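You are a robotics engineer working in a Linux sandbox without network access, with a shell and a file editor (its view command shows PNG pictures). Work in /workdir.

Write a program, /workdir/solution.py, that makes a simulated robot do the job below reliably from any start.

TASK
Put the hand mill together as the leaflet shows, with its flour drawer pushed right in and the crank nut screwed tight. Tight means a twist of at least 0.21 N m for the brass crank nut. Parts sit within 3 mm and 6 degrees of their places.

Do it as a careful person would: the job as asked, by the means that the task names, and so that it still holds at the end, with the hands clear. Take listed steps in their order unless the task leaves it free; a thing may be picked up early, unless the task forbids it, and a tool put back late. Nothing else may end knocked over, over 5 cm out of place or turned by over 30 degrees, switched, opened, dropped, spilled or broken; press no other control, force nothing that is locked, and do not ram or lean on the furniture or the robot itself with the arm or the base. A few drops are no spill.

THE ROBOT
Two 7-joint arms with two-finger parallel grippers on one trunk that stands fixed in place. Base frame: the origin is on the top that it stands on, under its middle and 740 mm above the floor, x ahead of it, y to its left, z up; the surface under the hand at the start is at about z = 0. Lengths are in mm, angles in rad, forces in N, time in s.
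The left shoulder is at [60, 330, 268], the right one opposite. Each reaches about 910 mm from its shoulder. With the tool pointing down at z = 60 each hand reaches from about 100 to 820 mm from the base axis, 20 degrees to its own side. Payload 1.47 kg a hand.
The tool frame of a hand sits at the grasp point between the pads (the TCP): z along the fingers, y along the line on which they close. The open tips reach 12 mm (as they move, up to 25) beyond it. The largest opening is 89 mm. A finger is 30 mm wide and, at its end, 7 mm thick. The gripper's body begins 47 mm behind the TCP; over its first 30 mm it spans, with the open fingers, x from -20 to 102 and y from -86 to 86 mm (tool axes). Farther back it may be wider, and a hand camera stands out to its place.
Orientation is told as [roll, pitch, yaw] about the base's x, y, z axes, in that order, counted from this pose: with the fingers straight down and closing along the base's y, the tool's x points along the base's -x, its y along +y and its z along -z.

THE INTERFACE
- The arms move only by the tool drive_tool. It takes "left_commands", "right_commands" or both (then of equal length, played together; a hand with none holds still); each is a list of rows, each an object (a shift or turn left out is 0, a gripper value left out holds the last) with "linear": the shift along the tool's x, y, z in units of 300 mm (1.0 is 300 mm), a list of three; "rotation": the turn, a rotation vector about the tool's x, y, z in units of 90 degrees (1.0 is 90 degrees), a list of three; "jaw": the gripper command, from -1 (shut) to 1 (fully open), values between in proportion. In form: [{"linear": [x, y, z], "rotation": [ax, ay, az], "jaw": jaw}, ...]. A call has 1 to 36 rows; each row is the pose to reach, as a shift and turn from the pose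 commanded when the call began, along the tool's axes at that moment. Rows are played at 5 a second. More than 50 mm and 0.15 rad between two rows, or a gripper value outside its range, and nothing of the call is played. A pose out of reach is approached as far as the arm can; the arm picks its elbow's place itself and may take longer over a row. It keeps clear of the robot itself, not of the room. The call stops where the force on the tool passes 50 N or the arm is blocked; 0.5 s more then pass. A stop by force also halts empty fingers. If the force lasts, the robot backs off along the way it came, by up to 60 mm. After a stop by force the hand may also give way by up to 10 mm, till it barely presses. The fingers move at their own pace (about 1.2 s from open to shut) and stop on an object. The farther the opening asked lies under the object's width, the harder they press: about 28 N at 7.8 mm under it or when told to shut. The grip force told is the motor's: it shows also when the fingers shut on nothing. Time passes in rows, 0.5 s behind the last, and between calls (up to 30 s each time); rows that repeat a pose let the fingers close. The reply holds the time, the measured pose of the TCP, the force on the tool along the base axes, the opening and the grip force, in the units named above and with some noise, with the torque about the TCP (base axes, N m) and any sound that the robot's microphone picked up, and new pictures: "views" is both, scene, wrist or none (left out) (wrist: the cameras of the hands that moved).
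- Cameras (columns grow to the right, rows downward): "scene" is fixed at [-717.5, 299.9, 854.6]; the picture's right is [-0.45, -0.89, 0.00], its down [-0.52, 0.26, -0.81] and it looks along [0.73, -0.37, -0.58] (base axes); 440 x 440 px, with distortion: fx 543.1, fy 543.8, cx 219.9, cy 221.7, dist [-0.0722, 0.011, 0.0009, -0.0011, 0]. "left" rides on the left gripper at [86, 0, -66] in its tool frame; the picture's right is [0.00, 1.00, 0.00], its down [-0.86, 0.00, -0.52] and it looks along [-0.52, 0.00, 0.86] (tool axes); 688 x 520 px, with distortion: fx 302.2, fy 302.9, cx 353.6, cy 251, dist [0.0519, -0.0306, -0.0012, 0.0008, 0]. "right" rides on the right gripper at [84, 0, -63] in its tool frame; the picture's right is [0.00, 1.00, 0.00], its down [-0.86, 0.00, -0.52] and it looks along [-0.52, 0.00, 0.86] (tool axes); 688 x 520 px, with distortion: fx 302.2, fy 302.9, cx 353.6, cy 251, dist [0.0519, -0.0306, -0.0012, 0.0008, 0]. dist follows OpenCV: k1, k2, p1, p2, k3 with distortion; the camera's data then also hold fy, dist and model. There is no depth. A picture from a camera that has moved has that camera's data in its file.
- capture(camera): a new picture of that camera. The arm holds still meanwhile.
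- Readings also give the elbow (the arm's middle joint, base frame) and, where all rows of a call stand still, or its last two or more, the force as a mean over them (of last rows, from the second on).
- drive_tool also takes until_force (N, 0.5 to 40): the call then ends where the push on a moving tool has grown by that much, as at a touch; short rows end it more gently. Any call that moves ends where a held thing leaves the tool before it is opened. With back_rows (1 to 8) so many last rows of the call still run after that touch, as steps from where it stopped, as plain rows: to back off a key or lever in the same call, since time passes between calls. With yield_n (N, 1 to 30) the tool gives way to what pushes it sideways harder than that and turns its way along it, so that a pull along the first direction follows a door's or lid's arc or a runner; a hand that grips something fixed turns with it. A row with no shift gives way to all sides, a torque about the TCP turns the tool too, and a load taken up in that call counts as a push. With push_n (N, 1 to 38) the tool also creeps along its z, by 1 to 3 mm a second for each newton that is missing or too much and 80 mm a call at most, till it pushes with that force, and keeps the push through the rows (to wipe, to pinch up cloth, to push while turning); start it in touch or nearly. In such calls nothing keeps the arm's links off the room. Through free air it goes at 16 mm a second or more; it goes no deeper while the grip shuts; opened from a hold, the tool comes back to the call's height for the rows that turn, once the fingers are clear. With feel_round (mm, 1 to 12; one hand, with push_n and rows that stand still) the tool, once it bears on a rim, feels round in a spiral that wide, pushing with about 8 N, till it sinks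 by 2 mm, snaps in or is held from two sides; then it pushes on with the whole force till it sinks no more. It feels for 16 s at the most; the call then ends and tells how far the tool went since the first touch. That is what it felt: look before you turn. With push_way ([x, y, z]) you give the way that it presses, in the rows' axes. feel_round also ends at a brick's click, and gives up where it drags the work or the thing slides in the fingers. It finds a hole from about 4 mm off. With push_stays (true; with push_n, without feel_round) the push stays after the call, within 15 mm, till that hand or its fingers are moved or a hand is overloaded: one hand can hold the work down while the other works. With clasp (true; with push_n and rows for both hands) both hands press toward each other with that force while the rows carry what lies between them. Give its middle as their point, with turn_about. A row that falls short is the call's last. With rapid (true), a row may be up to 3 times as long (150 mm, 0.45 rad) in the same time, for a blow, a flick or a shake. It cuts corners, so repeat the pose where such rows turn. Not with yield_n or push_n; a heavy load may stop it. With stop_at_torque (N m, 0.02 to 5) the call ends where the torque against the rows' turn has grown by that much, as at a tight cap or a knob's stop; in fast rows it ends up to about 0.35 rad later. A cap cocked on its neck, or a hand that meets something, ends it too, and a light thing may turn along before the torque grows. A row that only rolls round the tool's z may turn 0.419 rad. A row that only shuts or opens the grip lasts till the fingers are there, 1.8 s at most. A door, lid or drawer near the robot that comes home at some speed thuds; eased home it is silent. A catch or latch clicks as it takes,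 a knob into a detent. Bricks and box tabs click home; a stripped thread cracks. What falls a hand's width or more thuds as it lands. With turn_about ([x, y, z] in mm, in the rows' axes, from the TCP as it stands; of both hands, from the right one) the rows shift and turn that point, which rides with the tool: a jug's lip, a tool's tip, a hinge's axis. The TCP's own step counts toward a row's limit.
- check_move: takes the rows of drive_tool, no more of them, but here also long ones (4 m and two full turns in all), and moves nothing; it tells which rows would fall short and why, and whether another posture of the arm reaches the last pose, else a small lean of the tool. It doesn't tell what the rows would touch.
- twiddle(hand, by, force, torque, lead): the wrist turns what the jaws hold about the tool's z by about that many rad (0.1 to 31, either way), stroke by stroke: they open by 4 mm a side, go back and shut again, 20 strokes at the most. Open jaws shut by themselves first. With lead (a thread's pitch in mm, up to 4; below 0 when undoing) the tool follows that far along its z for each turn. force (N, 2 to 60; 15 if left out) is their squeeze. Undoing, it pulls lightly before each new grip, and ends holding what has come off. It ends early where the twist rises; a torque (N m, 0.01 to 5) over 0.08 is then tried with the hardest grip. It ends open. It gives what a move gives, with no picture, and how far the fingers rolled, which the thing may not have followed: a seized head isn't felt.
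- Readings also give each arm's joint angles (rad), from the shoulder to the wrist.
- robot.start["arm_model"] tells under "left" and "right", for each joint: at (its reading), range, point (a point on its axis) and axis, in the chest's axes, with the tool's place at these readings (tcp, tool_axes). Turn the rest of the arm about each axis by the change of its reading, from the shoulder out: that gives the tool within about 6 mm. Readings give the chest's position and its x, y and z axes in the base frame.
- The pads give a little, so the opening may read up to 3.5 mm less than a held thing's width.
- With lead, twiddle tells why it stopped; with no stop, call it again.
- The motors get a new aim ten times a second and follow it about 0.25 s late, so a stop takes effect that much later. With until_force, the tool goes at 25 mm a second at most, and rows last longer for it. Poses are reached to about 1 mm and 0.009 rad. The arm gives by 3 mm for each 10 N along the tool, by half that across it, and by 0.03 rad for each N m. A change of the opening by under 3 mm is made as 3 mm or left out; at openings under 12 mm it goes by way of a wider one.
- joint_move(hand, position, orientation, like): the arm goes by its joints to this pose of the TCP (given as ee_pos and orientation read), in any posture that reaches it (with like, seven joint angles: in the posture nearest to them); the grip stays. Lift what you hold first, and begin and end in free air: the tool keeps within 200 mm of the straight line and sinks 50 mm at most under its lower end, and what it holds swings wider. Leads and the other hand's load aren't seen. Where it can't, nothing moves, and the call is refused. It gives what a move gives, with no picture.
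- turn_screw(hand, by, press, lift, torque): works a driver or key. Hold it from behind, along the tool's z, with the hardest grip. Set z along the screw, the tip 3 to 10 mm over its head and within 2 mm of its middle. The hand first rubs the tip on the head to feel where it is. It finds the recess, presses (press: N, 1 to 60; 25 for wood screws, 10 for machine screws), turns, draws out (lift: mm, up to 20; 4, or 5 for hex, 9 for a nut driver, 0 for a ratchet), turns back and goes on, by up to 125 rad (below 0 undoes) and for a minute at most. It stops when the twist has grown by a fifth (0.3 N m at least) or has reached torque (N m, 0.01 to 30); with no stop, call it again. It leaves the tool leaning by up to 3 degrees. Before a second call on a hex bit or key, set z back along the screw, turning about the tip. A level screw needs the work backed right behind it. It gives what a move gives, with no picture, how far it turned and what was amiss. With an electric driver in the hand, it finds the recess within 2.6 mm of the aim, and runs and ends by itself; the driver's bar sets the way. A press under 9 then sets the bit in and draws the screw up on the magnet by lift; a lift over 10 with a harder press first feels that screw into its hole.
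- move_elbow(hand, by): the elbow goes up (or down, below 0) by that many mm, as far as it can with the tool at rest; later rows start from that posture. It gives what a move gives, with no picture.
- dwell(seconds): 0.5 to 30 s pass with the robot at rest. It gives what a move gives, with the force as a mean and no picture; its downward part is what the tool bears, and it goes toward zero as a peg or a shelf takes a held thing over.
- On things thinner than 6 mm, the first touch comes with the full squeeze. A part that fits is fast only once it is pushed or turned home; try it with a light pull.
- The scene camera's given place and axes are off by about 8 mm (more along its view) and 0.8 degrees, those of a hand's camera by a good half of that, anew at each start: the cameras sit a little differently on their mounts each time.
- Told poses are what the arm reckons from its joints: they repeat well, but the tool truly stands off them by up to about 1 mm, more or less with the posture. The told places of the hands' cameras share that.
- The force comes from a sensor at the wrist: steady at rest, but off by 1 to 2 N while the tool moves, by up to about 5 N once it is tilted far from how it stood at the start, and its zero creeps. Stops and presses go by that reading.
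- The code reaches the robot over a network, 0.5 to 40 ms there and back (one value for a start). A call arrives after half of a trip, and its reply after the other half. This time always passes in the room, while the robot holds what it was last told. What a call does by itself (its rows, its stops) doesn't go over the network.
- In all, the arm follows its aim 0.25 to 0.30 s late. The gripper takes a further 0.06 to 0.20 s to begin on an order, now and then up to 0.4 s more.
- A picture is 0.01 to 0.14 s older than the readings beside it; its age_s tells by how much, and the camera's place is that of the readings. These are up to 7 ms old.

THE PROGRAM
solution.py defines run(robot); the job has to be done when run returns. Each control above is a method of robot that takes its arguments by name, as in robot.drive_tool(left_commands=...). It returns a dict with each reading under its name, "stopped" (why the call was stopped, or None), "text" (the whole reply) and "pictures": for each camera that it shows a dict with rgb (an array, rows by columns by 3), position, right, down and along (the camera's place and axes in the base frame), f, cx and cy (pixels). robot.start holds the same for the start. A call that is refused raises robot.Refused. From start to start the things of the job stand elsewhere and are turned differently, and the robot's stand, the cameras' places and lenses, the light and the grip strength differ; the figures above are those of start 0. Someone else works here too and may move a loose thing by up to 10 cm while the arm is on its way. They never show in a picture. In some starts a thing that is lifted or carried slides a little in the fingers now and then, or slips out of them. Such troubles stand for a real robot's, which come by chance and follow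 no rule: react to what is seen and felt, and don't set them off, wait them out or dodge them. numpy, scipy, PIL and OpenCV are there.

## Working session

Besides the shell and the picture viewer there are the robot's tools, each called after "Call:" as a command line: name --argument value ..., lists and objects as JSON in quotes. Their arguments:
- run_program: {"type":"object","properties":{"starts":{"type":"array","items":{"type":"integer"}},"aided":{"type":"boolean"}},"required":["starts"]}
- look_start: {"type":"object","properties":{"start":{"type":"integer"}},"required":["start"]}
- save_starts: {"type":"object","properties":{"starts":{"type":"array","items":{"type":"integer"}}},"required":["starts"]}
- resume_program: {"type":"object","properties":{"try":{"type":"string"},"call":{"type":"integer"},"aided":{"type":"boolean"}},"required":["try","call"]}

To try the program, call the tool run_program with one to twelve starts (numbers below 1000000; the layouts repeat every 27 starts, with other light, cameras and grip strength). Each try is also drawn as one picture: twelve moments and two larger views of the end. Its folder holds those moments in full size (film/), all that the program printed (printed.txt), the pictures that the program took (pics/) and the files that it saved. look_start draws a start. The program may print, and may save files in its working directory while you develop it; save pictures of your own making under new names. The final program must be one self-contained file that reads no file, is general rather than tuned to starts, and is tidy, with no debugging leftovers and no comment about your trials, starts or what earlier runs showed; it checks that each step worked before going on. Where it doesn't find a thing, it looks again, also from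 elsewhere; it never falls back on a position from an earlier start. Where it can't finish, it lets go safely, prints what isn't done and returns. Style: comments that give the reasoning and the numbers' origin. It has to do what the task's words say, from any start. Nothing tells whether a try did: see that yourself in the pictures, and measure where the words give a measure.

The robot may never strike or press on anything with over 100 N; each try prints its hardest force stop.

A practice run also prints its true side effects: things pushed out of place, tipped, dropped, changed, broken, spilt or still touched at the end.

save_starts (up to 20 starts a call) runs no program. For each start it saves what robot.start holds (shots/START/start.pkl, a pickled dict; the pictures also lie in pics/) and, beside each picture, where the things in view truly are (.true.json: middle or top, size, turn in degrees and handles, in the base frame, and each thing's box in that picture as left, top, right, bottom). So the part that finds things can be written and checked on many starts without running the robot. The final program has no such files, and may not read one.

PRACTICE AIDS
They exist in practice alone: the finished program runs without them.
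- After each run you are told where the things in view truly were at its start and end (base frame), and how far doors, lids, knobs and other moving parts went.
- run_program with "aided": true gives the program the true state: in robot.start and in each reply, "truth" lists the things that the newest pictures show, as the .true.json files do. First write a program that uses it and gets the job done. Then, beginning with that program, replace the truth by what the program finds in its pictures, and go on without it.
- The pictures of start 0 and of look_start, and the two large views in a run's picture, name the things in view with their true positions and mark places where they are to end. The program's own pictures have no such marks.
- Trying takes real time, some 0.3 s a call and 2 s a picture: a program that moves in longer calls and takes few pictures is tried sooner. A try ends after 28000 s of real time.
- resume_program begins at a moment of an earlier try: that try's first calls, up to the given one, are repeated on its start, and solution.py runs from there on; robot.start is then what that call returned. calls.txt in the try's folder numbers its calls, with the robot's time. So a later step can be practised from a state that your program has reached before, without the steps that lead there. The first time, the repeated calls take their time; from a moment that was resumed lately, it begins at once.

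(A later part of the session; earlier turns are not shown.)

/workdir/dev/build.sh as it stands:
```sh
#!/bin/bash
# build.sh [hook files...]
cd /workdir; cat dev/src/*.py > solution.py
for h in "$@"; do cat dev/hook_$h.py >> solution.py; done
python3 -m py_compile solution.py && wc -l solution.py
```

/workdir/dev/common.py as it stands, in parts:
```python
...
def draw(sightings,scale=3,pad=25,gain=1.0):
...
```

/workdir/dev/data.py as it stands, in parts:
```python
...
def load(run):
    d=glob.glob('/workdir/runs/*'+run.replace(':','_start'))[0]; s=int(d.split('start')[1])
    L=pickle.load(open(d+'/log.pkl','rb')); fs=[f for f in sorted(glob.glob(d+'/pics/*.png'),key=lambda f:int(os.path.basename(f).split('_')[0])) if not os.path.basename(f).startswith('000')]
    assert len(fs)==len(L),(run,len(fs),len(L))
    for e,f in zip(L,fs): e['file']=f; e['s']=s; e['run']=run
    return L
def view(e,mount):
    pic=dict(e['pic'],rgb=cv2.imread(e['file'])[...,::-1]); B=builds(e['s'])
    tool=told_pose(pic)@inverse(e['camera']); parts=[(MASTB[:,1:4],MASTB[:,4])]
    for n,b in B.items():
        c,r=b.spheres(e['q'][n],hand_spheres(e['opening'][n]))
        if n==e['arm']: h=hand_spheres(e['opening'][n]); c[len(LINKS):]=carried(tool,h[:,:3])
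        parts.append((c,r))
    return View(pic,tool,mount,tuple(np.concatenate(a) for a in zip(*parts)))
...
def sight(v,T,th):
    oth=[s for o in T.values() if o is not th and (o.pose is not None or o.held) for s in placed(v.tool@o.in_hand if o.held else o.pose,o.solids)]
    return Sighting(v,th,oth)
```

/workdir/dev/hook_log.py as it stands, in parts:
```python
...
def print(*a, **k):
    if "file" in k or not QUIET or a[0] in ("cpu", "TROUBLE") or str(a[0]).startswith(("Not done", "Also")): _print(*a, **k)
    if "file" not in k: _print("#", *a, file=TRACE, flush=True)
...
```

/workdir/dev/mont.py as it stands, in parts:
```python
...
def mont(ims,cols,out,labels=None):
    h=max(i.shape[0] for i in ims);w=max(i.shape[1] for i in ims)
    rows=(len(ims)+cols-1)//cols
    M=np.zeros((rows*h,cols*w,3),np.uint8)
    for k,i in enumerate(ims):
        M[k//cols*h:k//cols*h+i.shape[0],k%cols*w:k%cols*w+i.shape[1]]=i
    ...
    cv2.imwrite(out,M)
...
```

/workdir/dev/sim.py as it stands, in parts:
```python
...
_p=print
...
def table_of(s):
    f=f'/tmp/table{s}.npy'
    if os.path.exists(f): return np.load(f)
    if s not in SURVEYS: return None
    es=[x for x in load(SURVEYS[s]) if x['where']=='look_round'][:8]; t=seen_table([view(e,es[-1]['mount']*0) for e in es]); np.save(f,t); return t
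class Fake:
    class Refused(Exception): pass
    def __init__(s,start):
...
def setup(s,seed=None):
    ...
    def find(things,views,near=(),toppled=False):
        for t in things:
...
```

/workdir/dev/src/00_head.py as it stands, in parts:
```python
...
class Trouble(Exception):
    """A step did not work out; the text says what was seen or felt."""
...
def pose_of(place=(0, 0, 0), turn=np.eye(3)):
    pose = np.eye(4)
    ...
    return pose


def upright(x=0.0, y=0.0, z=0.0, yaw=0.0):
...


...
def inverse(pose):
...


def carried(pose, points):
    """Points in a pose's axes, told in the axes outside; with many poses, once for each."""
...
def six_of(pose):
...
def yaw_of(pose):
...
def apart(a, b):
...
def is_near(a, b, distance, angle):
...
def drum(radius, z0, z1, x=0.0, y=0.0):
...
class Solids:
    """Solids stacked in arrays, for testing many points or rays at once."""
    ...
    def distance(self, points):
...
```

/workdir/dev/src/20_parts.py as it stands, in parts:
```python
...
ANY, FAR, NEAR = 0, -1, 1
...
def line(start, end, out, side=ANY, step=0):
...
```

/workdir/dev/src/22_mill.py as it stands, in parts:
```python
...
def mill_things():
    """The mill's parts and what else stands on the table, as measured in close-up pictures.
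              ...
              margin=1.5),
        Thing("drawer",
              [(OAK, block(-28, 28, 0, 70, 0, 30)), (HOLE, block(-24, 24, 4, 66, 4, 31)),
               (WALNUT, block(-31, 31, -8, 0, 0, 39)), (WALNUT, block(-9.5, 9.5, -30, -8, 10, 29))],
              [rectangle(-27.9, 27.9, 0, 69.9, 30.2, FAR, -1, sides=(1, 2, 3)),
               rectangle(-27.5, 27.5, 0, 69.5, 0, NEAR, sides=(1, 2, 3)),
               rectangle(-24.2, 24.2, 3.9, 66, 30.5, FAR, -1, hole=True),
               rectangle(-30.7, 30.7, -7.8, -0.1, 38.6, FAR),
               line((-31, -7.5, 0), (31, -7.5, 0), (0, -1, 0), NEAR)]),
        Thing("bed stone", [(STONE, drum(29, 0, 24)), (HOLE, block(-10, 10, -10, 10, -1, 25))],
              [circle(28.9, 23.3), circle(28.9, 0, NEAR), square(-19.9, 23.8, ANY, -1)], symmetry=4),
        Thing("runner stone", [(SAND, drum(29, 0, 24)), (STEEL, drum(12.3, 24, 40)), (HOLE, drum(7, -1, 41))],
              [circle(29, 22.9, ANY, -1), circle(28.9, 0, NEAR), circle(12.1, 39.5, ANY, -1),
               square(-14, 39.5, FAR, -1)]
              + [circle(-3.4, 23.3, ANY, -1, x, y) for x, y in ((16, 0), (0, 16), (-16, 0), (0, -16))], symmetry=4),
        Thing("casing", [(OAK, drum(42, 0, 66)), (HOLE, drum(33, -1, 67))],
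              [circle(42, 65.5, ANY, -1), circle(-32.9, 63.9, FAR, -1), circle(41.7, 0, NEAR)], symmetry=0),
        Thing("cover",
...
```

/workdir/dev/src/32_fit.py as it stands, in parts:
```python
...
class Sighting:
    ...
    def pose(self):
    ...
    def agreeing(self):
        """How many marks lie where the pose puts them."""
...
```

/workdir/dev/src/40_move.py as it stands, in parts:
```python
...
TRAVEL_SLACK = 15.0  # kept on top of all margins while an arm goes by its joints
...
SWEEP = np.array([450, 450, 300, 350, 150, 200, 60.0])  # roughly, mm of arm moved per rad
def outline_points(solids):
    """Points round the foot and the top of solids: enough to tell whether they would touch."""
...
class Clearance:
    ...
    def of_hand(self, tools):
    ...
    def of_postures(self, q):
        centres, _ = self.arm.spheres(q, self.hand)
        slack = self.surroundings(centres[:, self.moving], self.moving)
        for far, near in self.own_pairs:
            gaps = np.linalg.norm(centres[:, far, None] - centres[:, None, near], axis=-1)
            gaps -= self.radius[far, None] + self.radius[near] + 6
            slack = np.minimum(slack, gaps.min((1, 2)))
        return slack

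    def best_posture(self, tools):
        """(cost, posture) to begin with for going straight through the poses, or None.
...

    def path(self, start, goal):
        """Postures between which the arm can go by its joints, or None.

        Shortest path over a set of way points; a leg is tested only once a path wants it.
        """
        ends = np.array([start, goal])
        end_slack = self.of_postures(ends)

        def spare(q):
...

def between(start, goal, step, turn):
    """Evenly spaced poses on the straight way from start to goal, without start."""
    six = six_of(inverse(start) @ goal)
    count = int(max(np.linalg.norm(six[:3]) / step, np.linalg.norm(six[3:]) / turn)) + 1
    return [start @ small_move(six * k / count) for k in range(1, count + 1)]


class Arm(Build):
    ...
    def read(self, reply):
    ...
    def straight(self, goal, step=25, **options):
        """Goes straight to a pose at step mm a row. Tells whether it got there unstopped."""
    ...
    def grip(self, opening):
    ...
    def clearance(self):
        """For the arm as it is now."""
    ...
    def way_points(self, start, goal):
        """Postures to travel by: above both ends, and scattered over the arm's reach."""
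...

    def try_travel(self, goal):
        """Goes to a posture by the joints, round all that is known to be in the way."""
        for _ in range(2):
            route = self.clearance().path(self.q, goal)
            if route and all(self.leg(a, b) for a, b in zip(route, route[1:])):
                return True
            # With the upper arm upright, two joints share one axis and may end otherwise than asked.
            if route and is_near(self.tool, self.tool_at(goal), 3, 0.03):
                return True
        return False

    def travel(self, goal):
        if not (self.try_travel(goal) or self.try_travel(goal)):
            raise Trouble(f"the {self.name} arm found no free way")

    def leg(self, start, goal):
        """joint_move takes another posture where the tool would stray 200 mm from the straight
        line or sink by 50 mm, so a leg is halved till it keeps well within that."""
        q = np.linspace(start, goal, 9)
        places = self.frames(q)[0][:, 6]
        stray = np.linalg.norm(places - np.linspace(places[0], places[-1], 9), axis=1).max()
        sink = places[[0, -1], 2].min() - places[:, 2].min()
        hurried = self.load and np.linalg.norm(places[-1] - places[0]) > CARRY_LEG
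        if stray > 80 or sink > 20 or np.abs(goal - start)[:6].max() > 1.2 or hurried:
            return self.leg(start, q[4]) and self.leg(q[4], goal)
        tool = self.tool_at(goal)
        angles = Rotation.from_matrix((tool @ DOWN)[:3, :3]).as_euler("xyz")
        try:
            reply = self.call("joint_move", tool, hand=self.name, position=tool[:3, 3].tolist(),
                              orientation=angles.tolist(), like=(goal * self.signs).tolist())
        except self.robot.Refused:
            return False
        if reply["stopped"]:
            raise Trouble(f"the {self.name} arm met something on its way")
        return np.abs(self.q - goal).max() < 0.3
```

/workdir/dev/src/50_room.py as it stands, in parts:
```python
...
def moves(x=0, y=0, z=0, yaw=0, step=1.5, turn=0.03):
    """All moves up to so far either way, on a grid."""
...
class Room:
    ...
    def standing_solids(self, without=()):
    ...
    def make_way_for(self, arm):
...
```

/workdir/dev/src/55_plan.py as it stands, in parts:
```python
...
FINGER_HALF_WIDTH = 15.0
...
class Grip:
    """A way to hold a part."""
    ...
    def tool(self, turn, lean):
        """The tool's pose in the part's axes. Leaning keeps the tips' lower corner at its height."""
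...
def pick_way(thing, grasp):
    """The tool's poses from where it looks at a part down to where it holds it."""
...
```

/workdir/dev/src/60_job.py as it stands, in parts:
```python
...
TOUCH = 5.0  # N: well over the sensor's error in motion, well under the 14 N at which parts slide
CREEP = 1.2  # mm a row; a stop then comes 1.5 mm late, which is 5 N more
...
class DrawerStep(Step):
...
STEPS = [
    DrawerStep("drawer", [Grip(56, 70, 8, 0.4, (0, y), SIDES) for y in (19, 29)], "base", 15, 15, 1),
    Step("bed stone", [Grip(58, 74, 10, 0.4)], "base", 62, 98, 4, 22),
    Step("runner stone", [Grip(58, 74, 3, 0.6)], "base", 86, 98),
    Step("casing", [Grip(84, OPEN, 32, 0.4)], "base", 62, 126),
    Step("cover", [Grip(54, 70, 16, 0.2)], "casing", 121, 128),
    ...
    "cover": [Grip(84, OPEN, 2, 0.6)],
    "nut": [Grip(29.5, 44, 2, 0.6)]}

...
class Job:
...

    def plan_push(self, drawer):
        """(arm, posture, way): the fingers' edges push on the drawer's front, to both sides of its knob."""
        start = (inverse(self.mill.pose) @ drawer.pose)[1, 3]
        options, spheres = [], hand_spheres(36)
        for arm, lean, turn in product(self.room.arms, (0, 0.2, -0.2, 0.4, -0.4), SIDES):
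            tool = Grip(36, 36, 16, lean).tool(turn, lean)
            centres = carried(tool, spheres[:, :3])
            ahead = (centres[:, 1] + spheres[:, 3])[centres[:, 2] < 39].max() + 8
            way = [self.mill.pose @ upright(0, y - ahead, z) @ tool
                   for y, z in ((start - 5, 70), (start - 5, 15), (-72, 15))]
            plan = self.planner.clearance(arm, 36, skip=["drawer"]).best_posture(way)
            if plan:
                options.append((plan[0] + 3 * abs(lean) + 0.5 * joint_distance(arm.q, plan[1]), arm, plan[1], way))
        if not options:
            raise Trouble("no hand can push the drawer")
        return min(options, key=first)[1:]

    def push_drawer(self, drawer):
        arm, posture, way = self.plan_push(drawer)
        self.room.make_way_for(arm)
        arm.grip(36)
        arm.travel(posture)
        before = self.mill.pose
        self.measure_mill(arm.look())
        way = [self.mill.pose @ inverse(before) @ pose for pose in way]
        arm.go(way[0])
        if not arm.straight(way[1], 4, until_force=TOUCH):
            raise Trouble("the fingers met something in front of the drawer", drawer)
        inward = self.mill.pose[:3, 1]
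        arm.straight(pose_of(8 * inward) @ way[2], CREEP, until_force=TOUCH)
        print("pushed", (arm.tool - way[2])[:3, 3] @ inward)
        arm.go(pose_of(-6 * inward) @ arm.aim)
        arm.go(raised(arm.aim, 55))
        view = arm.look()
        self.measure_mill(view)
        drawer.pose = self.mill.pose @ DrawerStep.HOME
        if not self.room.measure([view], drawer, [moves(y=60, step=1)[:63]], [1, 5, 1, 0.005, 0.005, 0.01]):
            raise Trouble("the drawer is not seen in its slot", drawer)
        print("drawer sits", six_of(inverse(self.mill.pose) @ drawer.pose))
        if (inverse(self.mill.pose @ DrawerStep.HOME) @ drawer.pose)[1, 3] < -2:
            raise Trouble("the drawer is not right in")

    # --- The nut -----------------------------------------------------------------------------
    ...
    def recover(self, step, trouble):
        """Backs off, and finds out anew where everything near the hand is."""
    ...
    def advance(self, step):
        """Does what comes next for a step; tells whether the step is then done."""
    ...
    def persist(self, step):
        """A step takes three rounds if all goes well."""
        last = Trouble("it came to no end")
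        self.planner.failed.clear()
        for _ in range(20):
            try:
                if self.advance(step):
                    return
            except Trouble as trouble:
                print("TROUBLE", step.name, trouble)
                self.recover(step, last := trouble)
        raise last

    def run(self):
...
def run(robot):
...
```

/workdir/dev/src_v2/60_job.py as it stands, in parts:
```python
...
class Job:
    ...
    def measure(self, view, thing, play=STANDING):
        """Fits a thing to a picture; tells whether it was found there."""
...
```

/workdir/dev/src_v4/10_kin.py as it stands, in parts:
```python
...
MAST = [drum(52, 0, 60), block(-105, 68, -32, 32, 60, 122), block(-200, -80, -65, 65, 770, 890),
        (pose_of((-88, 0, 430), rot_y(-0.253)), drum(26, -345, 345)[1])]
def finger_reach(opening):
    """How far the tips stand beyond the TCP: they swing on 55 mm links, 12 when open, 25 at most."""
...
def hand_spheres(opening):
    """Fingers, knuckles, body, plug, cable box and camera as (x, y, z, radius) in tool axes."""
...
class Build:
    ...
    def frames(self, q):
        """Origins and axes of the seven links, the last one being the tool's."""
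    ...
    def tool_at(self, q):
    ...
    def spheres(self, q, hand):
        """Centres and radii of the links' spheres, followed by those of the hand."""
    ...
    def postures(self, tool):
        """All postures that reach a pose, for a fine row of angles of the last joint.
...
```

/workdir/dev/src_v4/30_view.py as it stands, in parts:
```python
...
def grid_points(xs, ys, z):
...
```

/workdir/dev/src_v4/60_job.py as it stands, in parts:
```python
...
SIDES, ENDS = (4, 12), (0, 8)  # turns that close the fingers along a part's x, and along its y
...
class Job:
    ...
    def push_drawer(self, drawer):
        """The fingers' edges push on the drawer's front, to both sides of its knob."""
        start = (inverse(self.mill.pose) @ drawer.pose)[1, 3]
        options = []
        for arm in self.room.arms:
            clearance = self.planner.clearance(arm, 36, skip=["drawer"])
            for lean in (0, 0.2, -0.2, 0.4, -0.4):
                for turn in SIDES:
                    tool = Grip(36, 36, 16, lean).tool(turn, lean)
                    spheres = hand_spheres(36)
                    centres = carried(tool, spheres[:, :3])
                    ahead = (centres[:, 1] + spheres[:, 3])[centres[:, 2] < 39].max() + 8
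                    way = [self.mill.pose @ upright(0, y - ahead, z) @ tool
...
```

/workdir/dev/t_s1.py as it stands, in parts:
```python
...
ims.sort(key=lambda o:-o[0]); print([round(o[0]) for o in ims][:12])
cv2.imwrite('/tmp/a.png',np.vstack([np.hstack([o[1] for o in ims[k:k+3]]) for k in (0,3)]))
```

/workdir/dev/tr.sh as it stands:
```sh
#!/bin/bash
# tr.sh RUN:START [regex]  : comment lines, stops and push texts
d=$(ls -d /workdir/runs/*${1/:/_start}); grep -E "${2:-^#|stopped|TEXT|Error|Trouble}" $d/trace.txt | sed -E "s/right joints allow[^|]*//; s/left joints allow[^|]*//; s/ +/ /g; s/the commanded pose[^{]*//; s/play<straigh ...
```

```bash
cd /workdir; python3 - <<'E'
p='dev/src/40_move.py'; s=open(p).read()
a=s.index('    def path(self'); b=s.index('def between(')
s=s[:a]+'''
class Journey:
    """Finds postures between which an arm can go by its joints, from one posture to another."""

    def __init__(self, clearance, start, goal, slack):
        self.clearance, self.arm, self.slack = clearance, clearance.arm, slack
        self.ends = np.array([start, goal])
        self.end_slack = clearance.of_postures(self.ends)

    def spare(self, q):
        """The slack asked for tapers toward the ends, which may lie close to things."""
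        near = cdist(q * SWEEP, self.ends * SWEEP)
        asked = np.minimum((self.end_slack - 0.5 + 0.002 * self.slack * near).min(1), self.slack)
        return self.clearance.of_postures(q) - asked

    @staticmethod
    def steps(a, b):
        return np.linspace(a, b, 3 + int(np.abs((b - a) * SWEEP).sum() / 25))

    def toll(self, a, b):
        """What a leg costs on top of its length."""
        q = self.steps(a, b)
        if self.spare(q[2::5]).min() < 0 or self.spare(q).min() < 0:
            return np.inf
        # A load is best carried no more tilted than it is at the ends.
        tilts = np.arccos(-self.arm.frames(np.r_[self.ends, q])[1][:, 6, 2, 2].clip(-1, 1))
        return 2500 * max(0.0, tilts.max() - tilts[:2].max() - 0.25) if self.arm.load else 0.0

    def shortest(self, nodes):
        """The best route over way points, or None; a leg is tested only once a route wants it."""
        nodes = np.r_[self.ends, nodes[self.spare(nodes) >= 0]]
        length = cdist(nodes * SWEEP, nodes * SWEEP)
        cost, tested = length + length ** 2 / 3000 + 60, set()
        for _ in range(500):
            total, before = dijkstra(cost, indices=0, return_predecessors=True)
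            if not np.isfinite(total[1]):
                break
            route = [1]
            while route[0]:
                route.insert(0, before[route[0]])
            legs = [leg for leg in zip(route, route[1:]) if leg not in tested]
            if not legs:
                return list(nodes[route])
            for a, b in legs:
                tested |= {(a, b), (b, a)}
                cost[a, b] = cost[b, a] = cost[a, b] + self.toll(nodes[a], nodes[b])
        return None

    def grow(self, tree, toward):
        """Adds a branch to a tree (a list of routes), as far as it is free; tells whether it got there."""
        route = tree[cdist([toward * SWEEP], [each[-1] * SWEEP for each in tree]).argmin()]
        q = self.steps(route[-1], toward)
        free = 1
        while free < len(q) and self.spare(q[free:free + 3]).min() >= 0:
            free += 3
        if free > 1:
            tree.append(route + [q[:free][-1]])
        return free >= len(q)

    def explore(self, nodes):
        """For narrow ways: trees grow from both ends toward random postures till they meet."""
        trees, random = [[[end]] for end in self.ends], self.arm.random
        for count in range(1500):
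            one, other = trees[count % 2], trees[1 - count % 2]
            middle = one[random.integers(len(one))][-1] if count % 4 < 2 else random.choice(nodes)
            size = len(one)
            self.grow(one, np.clip(middle + random.normal(0, 0.25, 7), self.arm.low + 0.1, self.arm.high - 0.1))
            if len(one) > size and self.grow(other, one[-1][-1]):
                route = trees[0][-1] + trees[1][-1][-2::-1]
                return self.shortest(np.array(route[1:-1])) or route
        return None

    def route(self):
        if self.toll(*self.ends) == 0:
            return list(self.ends)
        nodes = self.arm.way_points(*self.ends)
        return self.shortest(nodes) or (self.explore(nodes) if self.slack < TRAVEL_SLACK else None)


'''+s[b:]
s=s.replace('''            slack = np.minimum(slack, gaps.min((1, 2)))
        return slack
''','''            slack = np.minimum(slack, gaps.min((1, 2)))
        return slack
''')
s=s.replace('''        return None


class Journey''','''        return None


class Journey''')
a=s.index('    def try_travel'); b=s.index('    def leg(')
s=s[:a]+'''    def try_travel(self, goal):
        """Goes to a posture by the joints, round all that is known to be in the way."""
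        for _ in range(3):
            routes = (Journey(self.clearance(), self.q, goal, slack).route() for slack in (TRAVEL_SLACK, 6))
            route = next(filter(None, routes), None)
            if not route:
                break
            # With the upper arm upright, two joints share one axis and may end otherwise than asked.
            if (all(self.leg(a, b) for a, b in zip(route, route[1:]))
                    or is_near(self.tool, self.tool_at(goal), 3, 0.03)):
                return True
        return False

    def travel(self, goal):
        if not self.try_travel(goal):
            raise Trouble(f"the {self.name} arm found no free way")

'''+s[b:]
open(p,'w').write(s)
p='dev/src/60_job.py'; s=open(p).read()
s=s.replace('''    def plan_push(self, drawer):
        """(arm, posture, way): the fingers' edges push on the drawer's front, to both sides of its knob."""''','''    def go_to_push(self, drawer):
        """Tells the arm and its way: the fingers' edges push on the drawer's front, beside its knob."""''')
s=s.replace('''        if not options:
            raise Trouble("no hand can push the drawer")
        return min(options, key=first)[1:]

    def push_drawer(self, drawer):
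        arm, posture, way = self.plan_push(drawer)
        self.room.make_way_for(arm)
        arm.grip(36)
        arm.travel(posture)
''','''        for _, arm, posture, way in sorted(options, key=first):
            self.room.make_way_for(arm)
            arm.grip(36)
            if arm.try_travel(posture):
                return arm, way
        raise Trouble("no hand can push the drawer")

    def push_drawer(self, drawer):
        arm, way = self.go_to_push(drawer)
''')
open(p,'w').write(s)
E
cd dev; (timeout 570 python3 sim.py $(seq 0 2 26) > /tmp/s0.txt 2>&1 &) ; timeout 570 python3 sim.py $(seq 1 2 26) > /tmp/s1.txt 2>&1; sleep 20; cat /tmp/s0.txt /tmp/s1.txt
```

```text
0 calls 238 28 s
2 calls 236 16 s
4 calls 250 16 s
6 calls 247 20 s
8 calls 242 12 s
10 calls 253 20 s
12 calls 279 21 s
14 calls 273 40 s
16 calls 279 15 s
18 calls 281 13 s
20 calls 236 20 s
22 calls 275 16 s
24 calls 255 23 s
26 calls 240 13 s
1 calls 265 17 s
3 calls 260 20 s
5 calls 251 23 s
7 calls 292 24 s
9 calls 272 22 s
11 calls 261 24 s
13 calls 280 27 s
15 calls 272 40 s
17 calls 264 24 s
Traceback (most recent call last):
  File "/workdir/dev/sim.py", line 90, in <module>
    try: job.run()
         ~~~~~~~^^
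  File "<string>", line 2285, in run
  File "<string>", line 2273, in persist
  File "<string>", line 2256, in advance
  File "<string>", line 2239, in fetch
  File "<string>", line 1758, in prepare
TypeError: 'NoneType' object is not subscriptable
19 calls 9 0 s
21 calls 278 41 s
23 calls 261 13 s
25 calls 286 13 s
```

```bash
cd /workdir; dev/build.sh log; cd dev; (nohup nice python3 sim.py $(for s in $(seq 0 26); do [ $s != 19 ] && echo $s.1; done) > /tmp/s2.txt 2>&1 &)
```

```text
2403 solution.py
```

Call:
run_program --starts '[17,18,19,20,22,23]' --aided true

```text
start 17: the program ran to its end; ended at 616 s after 249 calls; force stops 0; side effects: none; picture: runs/021_start17/film.png
truly, at the start (base frame, mm): hand mill base middle [268.0, -250.0, 49.0], turned -46.0 degrees; flour drawer middle [203.0, -93.0, 20.0], turned -96.0 degrees; grey bed stone middle [591.0, -158.0, 12.0], turned 41.0 degrees; beige runner stone middle [424.0, -361.0, 20.0], turned -93.0 degrees; stone casing middle [372.0, -9.0, 33.0], turned 36.0 degrees; mill cover middle [155.0, 36.0, 14.0], turned -143.0 degrees; blue hopper middle [430.0, -166.0, 30.0], turned 106.0 degrees; drive shaft middle [675.0, -360.0, 80.0], turned -6.0 degrees; mill crank middle [347.0, 181.0, 23.0], turned -33.0 degrees; brass crank nut middle [577.0, -262.0, 9.0], turned -180.0 degrees; mill leaflet middle [654.0, 12.0, 133.0], turned -46.0 degrees; shaft holder middle [675.0, -360.0, 20.0], turned -6.0 degrees
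truly, at the end (base frame, mm): hand mill base middle [268.0, -250.0, 49.0], turned -46.0 degrees; flour drawer middle [247.0, -271.0, 35.0], turned -46.0 degrees; grey bed stone middle [591.0, -158.0, 12.0], turned 41.0 degrees; beige runner stone middle [424.0, -361.0, 20.0], turned -93.0 degrees; stone casing middle [372.0, -9.0, 33.0], turned 36.0 degrees; mill cover middle [155.0, 36.0, 14.0], turned -143.0 degrees; blue hopper middle [430.0, -166.0, 30.0], turned 106.0 degrees; drive shaft middle [675.0, -360.0, 80.0], turned -6.0 degrees; mill crank middle [347.0, 181.0, 23.0], turned -33.0 degrees; brass crank nut middle [577.0, -262.0, 9.0], turned -180.0 degrees
TROUBLE drawer the fingers did not close on the drawer
TROUBLE ->  drawer [235. -16.   0.] err (array([0.2, 1.3, 0. ]), 'tilt', 0, 0) call 37
TROUBLE drawer the drawer is not seen in its slot
TROUBLE ->  drawer [ 232. -281.   23.] err (array([-1.3,  3.4,  8.5]), 'tilt', 2, 0) call 88
TROUBLE drawer no hand can get at the drawer
TROUBLE drawer no hand can get at the drawer
TROUBLE drawer no hand can get at the drawer
TROUBLE drawer no hand can get at the drawer
TROUBLE drawer no hand can get at the drawer
TROUBLE drawer no hand can get at the drawer
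TROUBLE drawer no hand can get at the drawer
TROUBLE drawer no hand can get at the drawer
TROUBLE drawer no hand can get at the drawer
TROUBLE drawer no hand can get at the drawer
TROUBLE drawer no hand can get at the drawer
TROUBLE drawer no hand can get at the drawer
TROUBLE drawer no hand can get at the drawer
TROUBLE drawer no hand can get at the drawer
TROUBLE drawer no hand can get at the drawer
TROUBLE drawer no hand can get at the drawer
Not done: drawer, bed stone, runner stone, casing, cover, hopper, shaft, crank, nut (no hand can get at the drawer).
cpu 283 calls 249 pics 91

start 18: the simulator could not run this start; take another

start 19: the simulator could not run this start; take another

start 20: the program ran to its end; ended at 808 s after 352 calls; force stops 0; side effects: none; picture: runs/021_start20/film.png
truly, at the start (base frame, mm): hand mill base middle [415.0, -108.0, 49.0], turned 42.0 degrees; flour drawer middle [153.0, -222.0, 20.0], turned 148.0 degrees; grey bed stone middle [426.0, -347.0, 12.0], turned -93.0 degrees; beige runner stone middle [600.0, -237.0, 20.0], turned 62.0 degrees; stone casing middle [287.0, 19.0, 33.0], turned -88.0 degrees; mill cover middle [127.0, -12.0, 14.0], turned -45.0 degrees; blue hopper middle [250.0, -314.0, 30.0], turned 48.0 degrees; drive shaft middle [759.0, -263.0, 80.0], turned -66.0 degrees; mill crank middle [94.0, 120.0, 23.0], turned -171.0 degrees; brass crank nut middle [645.0, -342.0, 9.0], turned 134.0 degrees; mill leaflet middle [609.0, 34.0, 133.0], turned -50.0 degrees
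truly, at the end (base frame, mm): hand mill base middle [415.0, -108.0, 49.0], turned 42.0 degrees; flour drawer middle [436.0, -129.0, 35.0], turned 42.0 degrees; beige runner stone middle [401.0, -93.0, 106.0], turned -133.0 degrees; stone casing middle [401.0, -93.0, 95.0], turned -69.0 degrees; mill cover middle [401.0, -93.0, 135.0], turned 41.0 degrees; blue hopper middle [401.0, -92.0, 164.0], turned 76.0 degrees; drive shaft middle [401.0, -93.0, 182.0], turned -137.0 degrees; mill crank middle [404.0, -90.0, 251.0], turned 44.0 degrees; brass crank nut middle [401.0, -93.0, 248.0], turned -65.0 degrees
TROUBLE hopper the fingers did not close on the hopper
TROUBLE ->  hopper [ 329. -264.    0.] err (array([0.3, 0.6, 0. ]), 'tilt', 0, 0) call 171
cpu 111 calls 352 pics 69

start 22: the program ran to its end; ended at 486 s after 221 calls; force stops 0; side effects: none; picture: runs/021_start22/film.png
truly, at the start (base frame, mm): hand mill base middle [402.0, -122.0, 49.0], turned -68.0 degrees; flour drawer middle [180.0, 76.0, 20.0], turned -145.0 degrees; grey bed stone middle [219.0, -411.0, 12.0], turned 168.0 degrees; beige runner stone middle [98.0, -100.0, 20.0], turned -102.0 degrees; stone casing middle [467.0, 82.0, 33.0], turned 32.0 degrees; mill cover middle [330.0, 225.0, 14.0], turned -159.0 degrees; blue hopper middle [240.0, -301.0, 30.0], turned 104.0 degrees; drive shaft middle [459.0, -398.0, 80.0], turned -104.0 degrees; mill crank middle [541.0, 268.0, 23.0], turned 86.0 degrees; brass crank nut middle [348.0, -356.0, 9.0], turned -82.0 degrees; shaft holder middle [459.0, -398.0, 20.0], turned -104.0 degrees; mill leaflet middle [656.0, -100.0, 133.0], turned -87.0 degrees
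truly, at the end (base frame, mm): hand mill base middle [402.0, -122.0, 49.0], turned -68.0 degrees; flour drawer middle [374.0, -132.0, 35.0], turned -68.0 degrees; grey bed stone middle [219.0, -411.0, 12.0], turned 168.0 degrees; beige runner stone middle [98.0, -100.0, 20.0], turned -102.0 degrees; stone casing middle [467.0, 82.0, 33.0], turned 32.0 degrees; mill cover middle [330.0, 225.0, 14.0], turned -159.0 degrees; blue hopper middle [240.0, -301.0, 30.0], turned 104.0 degrees; drive shaft middle [459.0, -398.0, 80.0], turned -104.0 degrees; mill crank middle [541.0, 268.0, 23.0], turned 86.0 degrees; brass crank nut middle [348.0, -356.0, 9.0], turned -82.0 degrees
TROUBLE drawer the drawer is not seen in its slot
TROUBLE ->  drawer [ 361. -137.   14.] err (array([ 5.8,  1.6, -1.7]), 'tilt', 1, 0) call 61
TROUBLE drawer no hand can get at the drawer
TROUBLE drawer no hand can get at the drawer
TROUBLE drawer no hand can get at the drawer
TROUBLE drawer no hand can get at the drawer
TROUBLE drawer no hand can get at the drawer
TROUBLE drawer no hand can get at the drawer
TROUBLE drawer no hand can get at the drawer
TROUBLE drawer no hand can get at the drawer
TROUBLE drawer no hand can get at the drawer
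TROUBLE drawer no hand can get at the drawer
TROUBLE drawer no hand can get at the drawer
TROUBLE drawer no hand can get at the drawer
TROUBLE drawer no hand can get at the drawer
TROUBLE drawer no hand can get at the drawer
TROUBLE drawer no hand can get at the drawer
TROUBLE drawer no hand can get at the drawer
TROUBLE drawer no hand can get at the drawer
Not done: drawer, bed stone, runner stone, casing, cover, hopper, shaft, crank, nut (no hand can get at the drawer).
cpu 176 calls 221 pics 85

start 23: the program ran to its end; ended at 518 s after 220 calls; force stops 0; side effects: none; picture: runs/021_start23/film.png
truly, at the start (base frame, mm): hand mill base middle [345.0, -119.0, 49.0], turned -168.0 degrees; flour drawer middle [171.0, 31.0, 20.0], turned -22.0 degrees; grey bed stone middle [252.0, -361.0, 12.0], turned -101.0 degrees; beige runner stone middle [148.0, -108.0, 20.0], turned -33.0 degrees; stone casing middle [454.0, 118.0, 33.0], turned 141.0 degrees; mill cover middle [172.0, 161.0, 14.0], turned -84.0 degrees; blue hopper middle [501.0, -303.0, 30.0], turned -103.0 degrees; drive shaft middle [519.0, -426.0, 80.0], turned -64.0 degrees; mill crank middle [491.0, 266.0, 23.0], turned -137.0 degrees; brass crank nut middle [307.0, -433.0, 9.0], turned -142.0 degrees; mill leaflet middle [675.0, -43.0, 133.0], turned -90.0 degrees
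truly, at the end (base frame, mm): hand mill base middle [345.0, -119.0, 49.0], turned -168.0 degrees; flour drawer middle [337.0, -90.0, 35.0], turned -168.0 degrees; grey bed stone middle [252.0, -361.0, 12.0], turned -101.0 degrees; beige runner stone middle [148.0, -108.0, 20.0], turned -33.0 degrees; stone casing middle [454.0, 118.0, 33.0], turned 141.0 degrees; mill cover middle [172.0, 161.0, 14.0], turned -84.0 degrees; blue hopper middle [501.0, -303.0, 30.0], turned -103.0 degrees; drive shaft middle [519.0, -426.0, 80.0], turned -64.0 degrees; mill crank middle [491.0, 266.0, 23.0], turned -137.0 degrees; brass crank nut middle [307.0, -433.0, 9.0], turned -142.0 degrees
TROUBLE drawer the drawer is not seen in its slot
TROUBLE ->  drawer [335. -75.  13.] err (array([ 1.3, -5.4, -2.7]), 'tilt', 2, 0) call 60
TROUBLE drawer no hand can get at the drawer
TROUBLE drawer no hand can get at the drawer
TROUBLE drawer no hand can get at the drawer
TROUBLE drawer no hand can get at the drawer
TROUBLE drawer no hand can get at the drawer
TROUBLE drawer no hand can get at the drawer
TROUBLE drawer no hand can get at the drawer
TROUBLE drawer no hand can get at the drawer
TROUBLE drawer no hand can get at the drawer
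TROUBLE drawer no hand can get at the drawer
TROUBLE drawer no hand can get at the drawer
TROUBLE drawer no hand can get at the drawer
TROUBLE drawer no hand can get at the drawer
TROUBLE drawer no hand can get at the drawer
TROUBLE drawer no hand can get at the drawer
TROUBLE drawer no hand can get at the drawer
TROUBLE drawer no hand can get at the drawer
Not done: drawer, bed stone, runner stone, casing, cover, hopper, shaft, crank, nut (no hand can get at the drawer).
cpu 193 calls 220 pics 85
```

```bash
cd /workdir; for s in 17 20 22 23; do dev/tr.sh 021:$s 'pushed|apron|push_drawer.*[0-9]\.[0-9]+ \[|drawer sits|m push_drawer' 150 | grep '^#' | head -5; done; cat /tmp/s2.txt; free -m; cd dev; cat > t_d.py <<'E'
from data import *
ims=[]
for r in ('021:17','021:20','021:22','021:23'):
    L=load(r); e=[e for e in L if e['where']=='push_drawer'][1]
    v=view(e,e['mount']); T=mill_things()
    for n,p in e['poses'].items(): T[n].pose=p
    T['drawer'].pose=T['base'].pose@DrawerStep.HOME
    s=sight(v,T,T['drawer']); s.find(2); print(r,len(s.edges),s.agreeing())
    ims.append(draw([s],scale=450,pad=60))
mont(ims,4,'/tmp/a.png')
E
python3 t_d.py
```

```text
# apron 0.9019589895029227
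# pushed -2.664674928809154
# m push_drawer drawer 0.0 [0. 0. 0.] [0. 0. 0.]
# apron 1.209206544471357
# pushed 2.746400226141285
# m push_drawer drawer 0.83 [-0. -0. -0.1] [ 0. 0. -0.]
# drawer sits [ -0. -70.24 14.92 0. 0. -0. ]
# apron 0.9356288532759933
# pushed 2.027670931677706
# m push_drawer drawer 0.0 [0. 0. 0.] [0. 0. 0.]
# apron 1.126531187979829
# pushed 2.939534358154369
# m push_drawer drawer 0.0 [0. 0. 0.] [0. 0. 0.]
0.1 calls 244 17 s
1.1 calls 296 10 s
2.1 calls 236 7 s
3.1 calls 256 8 s
4.1 calls 232 7 s
5.1 calls 257 9 s
6.1 calls 251 9 s
7.1 calls 286 41 s
    TROUBLE crank no hand can get at the crank
    TROUBLE crank no hand can get at the crank
    TROUBLE crank no hand can get at the crank
    TROUBLE crank no hand can get at the crank
    TROUBLE crank no hand can get at the crank
    TROUBLE crank no hand can get at the crank
    TROUBLE crank no hand can get at the crank
    TROUBLE crank no hand can get at the crank
    TROUBLE crank no hand can get at the crank
    TROUBLE crank no hand can get at the crank
    TROUBLE crank no hand can get at the crank
    TROUBLE crank no hand can get at the crank
    TROUBLE crank no hand can get at the crank
    TROUBLE crank no hand can get at the crank
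    TROUBLE crank no hand can get at the crank
    TROUBLE crank no hand can get at the crank
    TROUBLE crank no hand can get at the crank
    TROUBLE crank no hand can get at the crank
    TROUBLE crank no hand can get at the crank
    TROUBLE crank no hand can get at the crank
    Not done: crank, nut (no hand can get at the crank).
8.1 calls 274 830 s
9.1 calls 252 23 s
10.1 calls 265 14 s
11.1 calls 278 31 s
12.1 calls 298 33 s
13.1 calls 323 36 s
14.1 calls 258 29 s
15.1 calls 272 54 s
16.1 calls 276 10 s
17.1 calls 281 32 s
18.1 calls 268 15 s
20.1 calls 247 25 s
21.1 calls 309 36 s
22.1 calls 298 28 s
23.1 calls 254 20 s
24.1 calls 249 20 s
25.1 calls 269 25 s
26.1 calls 257 28 s
               total        used        free      shared  buff/cache   available
Mem:            3984         340        3672          13         191        3644
Swap:              0           0           0
021:17 18 11
021:20 18 15
021:22 18 14
021:23 18 14
```

View /tmp/a.png

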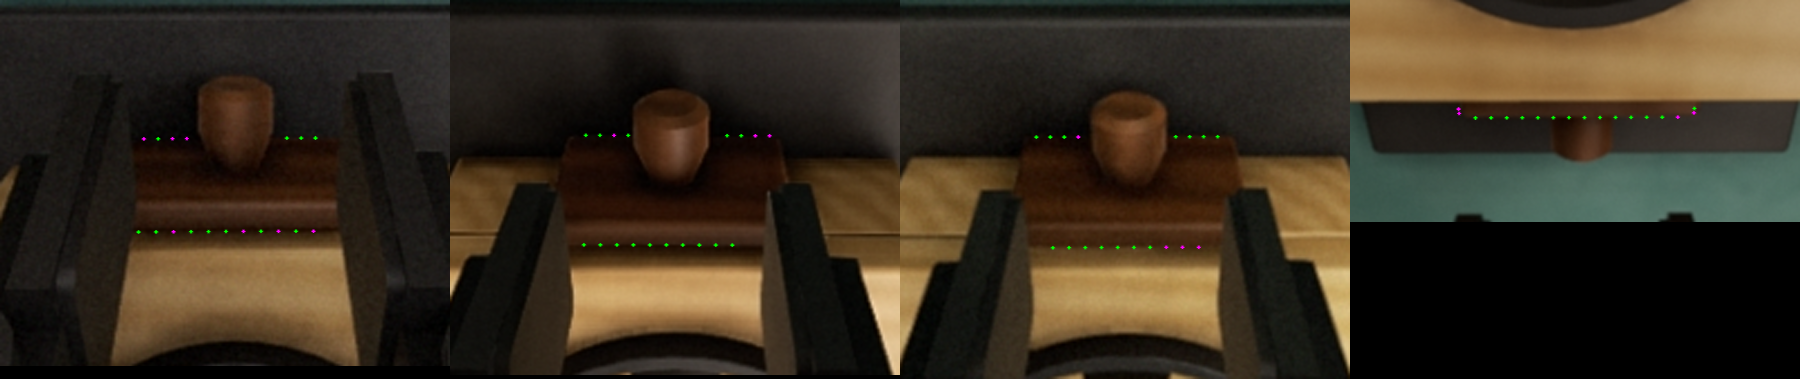

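```bash
cd /workdir/dev; cat > t_8.py <<'E'
from sim import *
import sim,common
s,seed=map(int,sys.argv[1].split('.')); name=sys.argv[2]
job,rb,TP=setup(s); rng=np.random.default_rng(seed); persist=job.persist
class Stop(Exception): pass
def persist2(step):
    th=job.things[step.name]
    if step.name!='shaft':
        for _ in range(50):
            p=upright(*rng.normal(0,55,2))@th.pose@upright(yaw=rng.uniform(-.5,.5)); pts=carried(p,outline_points(th.solids)); e=job.room.table_edges
            feet=[drum(70,0,100,*a.shoulder[:2]) for a in job.room.arms]
            if Solids(MAST+feet+job.room.standing_solids([th])).distance(pts).min()>10 and (pts[:,:2]@e[:,:2].T+e[:,2]).max()<0: th.pose=p; break
    if step.name==name: raise Stop
    persist(step)
job.persist=persist2
try: job.run()
except Stop: pass
for n,t in job.things.items(): sim._p(n,t.pose[:3,3],np.degrees(yaw_of(t.pose)).round())
sim._p(job.room.walls)
th=job.things[name]; st=[x for x in STEPS if x.name==name][0]
for a in job.room.arms:
  for g in st.grips:
    for t in g.turns:
      for lean in (0,.2,-.2):
        c=job.planner.clearance(a,g.opening,skip=[name]); w=pick_way(th,g.tool(t,lean)); sim._p(a.name,t,lean,c.of_hand(w),[len(a.postures(x)) for x in w],bool(c.best_posture(w)))
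E
python3 t_8.py 8.1 crank
```

```text
base [ 452.09 -187.51    0.  ] 109.0
holder [ 648. -367.    0.] -5.0
crank [43.44 64.88  0.  ] -55.0
nut [ 529. -351.    0.] -105.0Traceback (most recent call last):
  File "/workdir/dev/t_8.py", line 18, in <module>
    for n,t in job.things.items(): sim._p(n,t.pose[:3,3],np.degrees(yaw_of(t.pose)).round())
                                            ~~~~~~^^^^^^
TypeError: 'NoneType' object is not subscriptable
```

```bash
cd /workdir; python3 - <<'E'
def sub(p,a,b):
    p='dev/src/'+p; s=open(p).read(); assert s.count(a)==1,(p,a,s.count(a)); open(p,'w').write(s.replace(a,b))
sub('22_mill.py','''               line((-31, -7.5, 0), (31, -7.5, 0), (0, -1, 0), NEAR)]),''','''               line((-31, -7.5, 0), (31, -7.5, 0), (0, -1, 0), NEAR)]
              + [line((31 * side, -7, 0), (31 * side, -7, 39), (side, 0, 0), FAR) for side in (1, -1)]),''')
sub('60_job.py','''        options, spheres = [], hand_spheres(36)
''','''        options = []
''')
sub('60_job.py','''            centres = carried(tool, spheres[:, :3])
            ahead = (centres[:, 1] + spheres[:, 3])[centres[:, 2] < 39].max() + 8
            way = [self.mill.pose @ upright(0, y - ahead, z) @ tool
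                   for y, z in ((start - 5, 70), (start - 5, 15), (-72, 15))]
            plan = self.planner.clearance(arm, 36, skip=["drawer"]).best_posture(way)
''','''            # The front is 8 mm thick and 39 mm high.
            edges = carried(tool, grid_points(np.array([-1, 1]) * FINGER_HALF_WIDTH, np.zeros(1), 0).reshape(-1, 3))
            edges = edges + (finger_reach(36) - np.arange(40))[:, None, None] * tool[:3, 2]
            ahead = edges[edges[..., 2] < 38, 1].max() + 8
            way = [self.mill.pose @ upright(0, y - ahead, z) @ tool
                   for y, z in ((start - 6, 70), (start - 6, 15), (DrawerStep.HOME[1, 3] - 3, 15))]
            plan = self.planner.clearance(arm, 36, skip=["drawer"]).best_posture(way)
''')
sub('60_job.py','''        arm.straight(pose_of(8 * inward) @ way[2], CREEP, until_force=TOUCH)
        print("pushed", (arm.tool - way[2])[:3, 3] @ inward)
''','''        arm.straight(pose_of(10 * inward) @ way[2], CREEP, until_force=TOUCH)
        beyond = (arm.tool - way[2])[:3, 3] @ inward - 3
        print("pushed", beyond)
''')
sub('60_job.py','''        drawer.pose = self.mill.pose @ DrawerStep.HOME
        if not self.room.measure([view], drawer, [moves(y=60, step=1)[:63]], [1, 5, 1, 0.005, 0.005, 0.01]):
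            raise Trouble("the drawer is not seen in its slot", drawer)
        print("drawer sits", six_of(inverse(self.mill.pose) @ drawer.pose))
        if (inverse(self.mill.pose @ DrawerStep.HOME) @ drawer.pose)[1, 3] < -2:
            raise Trouble("the drawer is not right in")
''','''        home = self.mill.pose @ DrawerStep.HOME
        drawer.pose = home @ upright(y=min(beyond, 0))
        seen = self.room.measure([view], drawer, deviations=[1, 3, 1, 0.005, 0.005, 0.01])
        print("drawer sits", six_of(inverse(self.mill.pose) @ drawer.pose))
        if not (-2 < beyond < 4 or (seen and apart(drawer.pose, home) < 1.5)):
            raise Trouble("the drawer is not right in", None if seen else drawer)
        drawer.pose = home
''')
sub('60_job.py','''    "nut": [Grip(29.5, 44, 2, 0.6)]}''','''    "crank": [Grip(22, 40, 16, 0.6, (70, 0)), Grip(35, 50, 1.5, 0.6, (-55, 0), ENDS)],
    "nut": [Grip(29.5, 44, 2, 0.6)]}''')
sub('60_job.py','''        last = Trouble("it came to no end")
        self.planner.failed.clear()
        for _ in range(20):
            try:
                if self.advance(step):
                    return
            except Trouble as trouble:
                print("TROUBLE", step.name, trouble)
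                self.recover(step, last := trouble)
        raise last
''','''        troubles = []
        self.planner.failed.clear()
        for _ in range(30):
            try:
                if self.advance(step):
                    return
            except Trouble as trouble:
                print("TROUBLE", step.name, trouble)
                troubles.append(str(trouble))
                if troubles.count(str(trouble)) > 4:
                    raise
                self.recover(step, trouble)
        raise Trouble(f"there was no getting on with the {step.name}")
''')
E
dev/build.sh log; cd dev; timeout 300 python3 sim.py 8.1 3 | tail -8
```

```text
2412 solution.py
8.1 calls 284 13 s
3 calls 260 13 s
```

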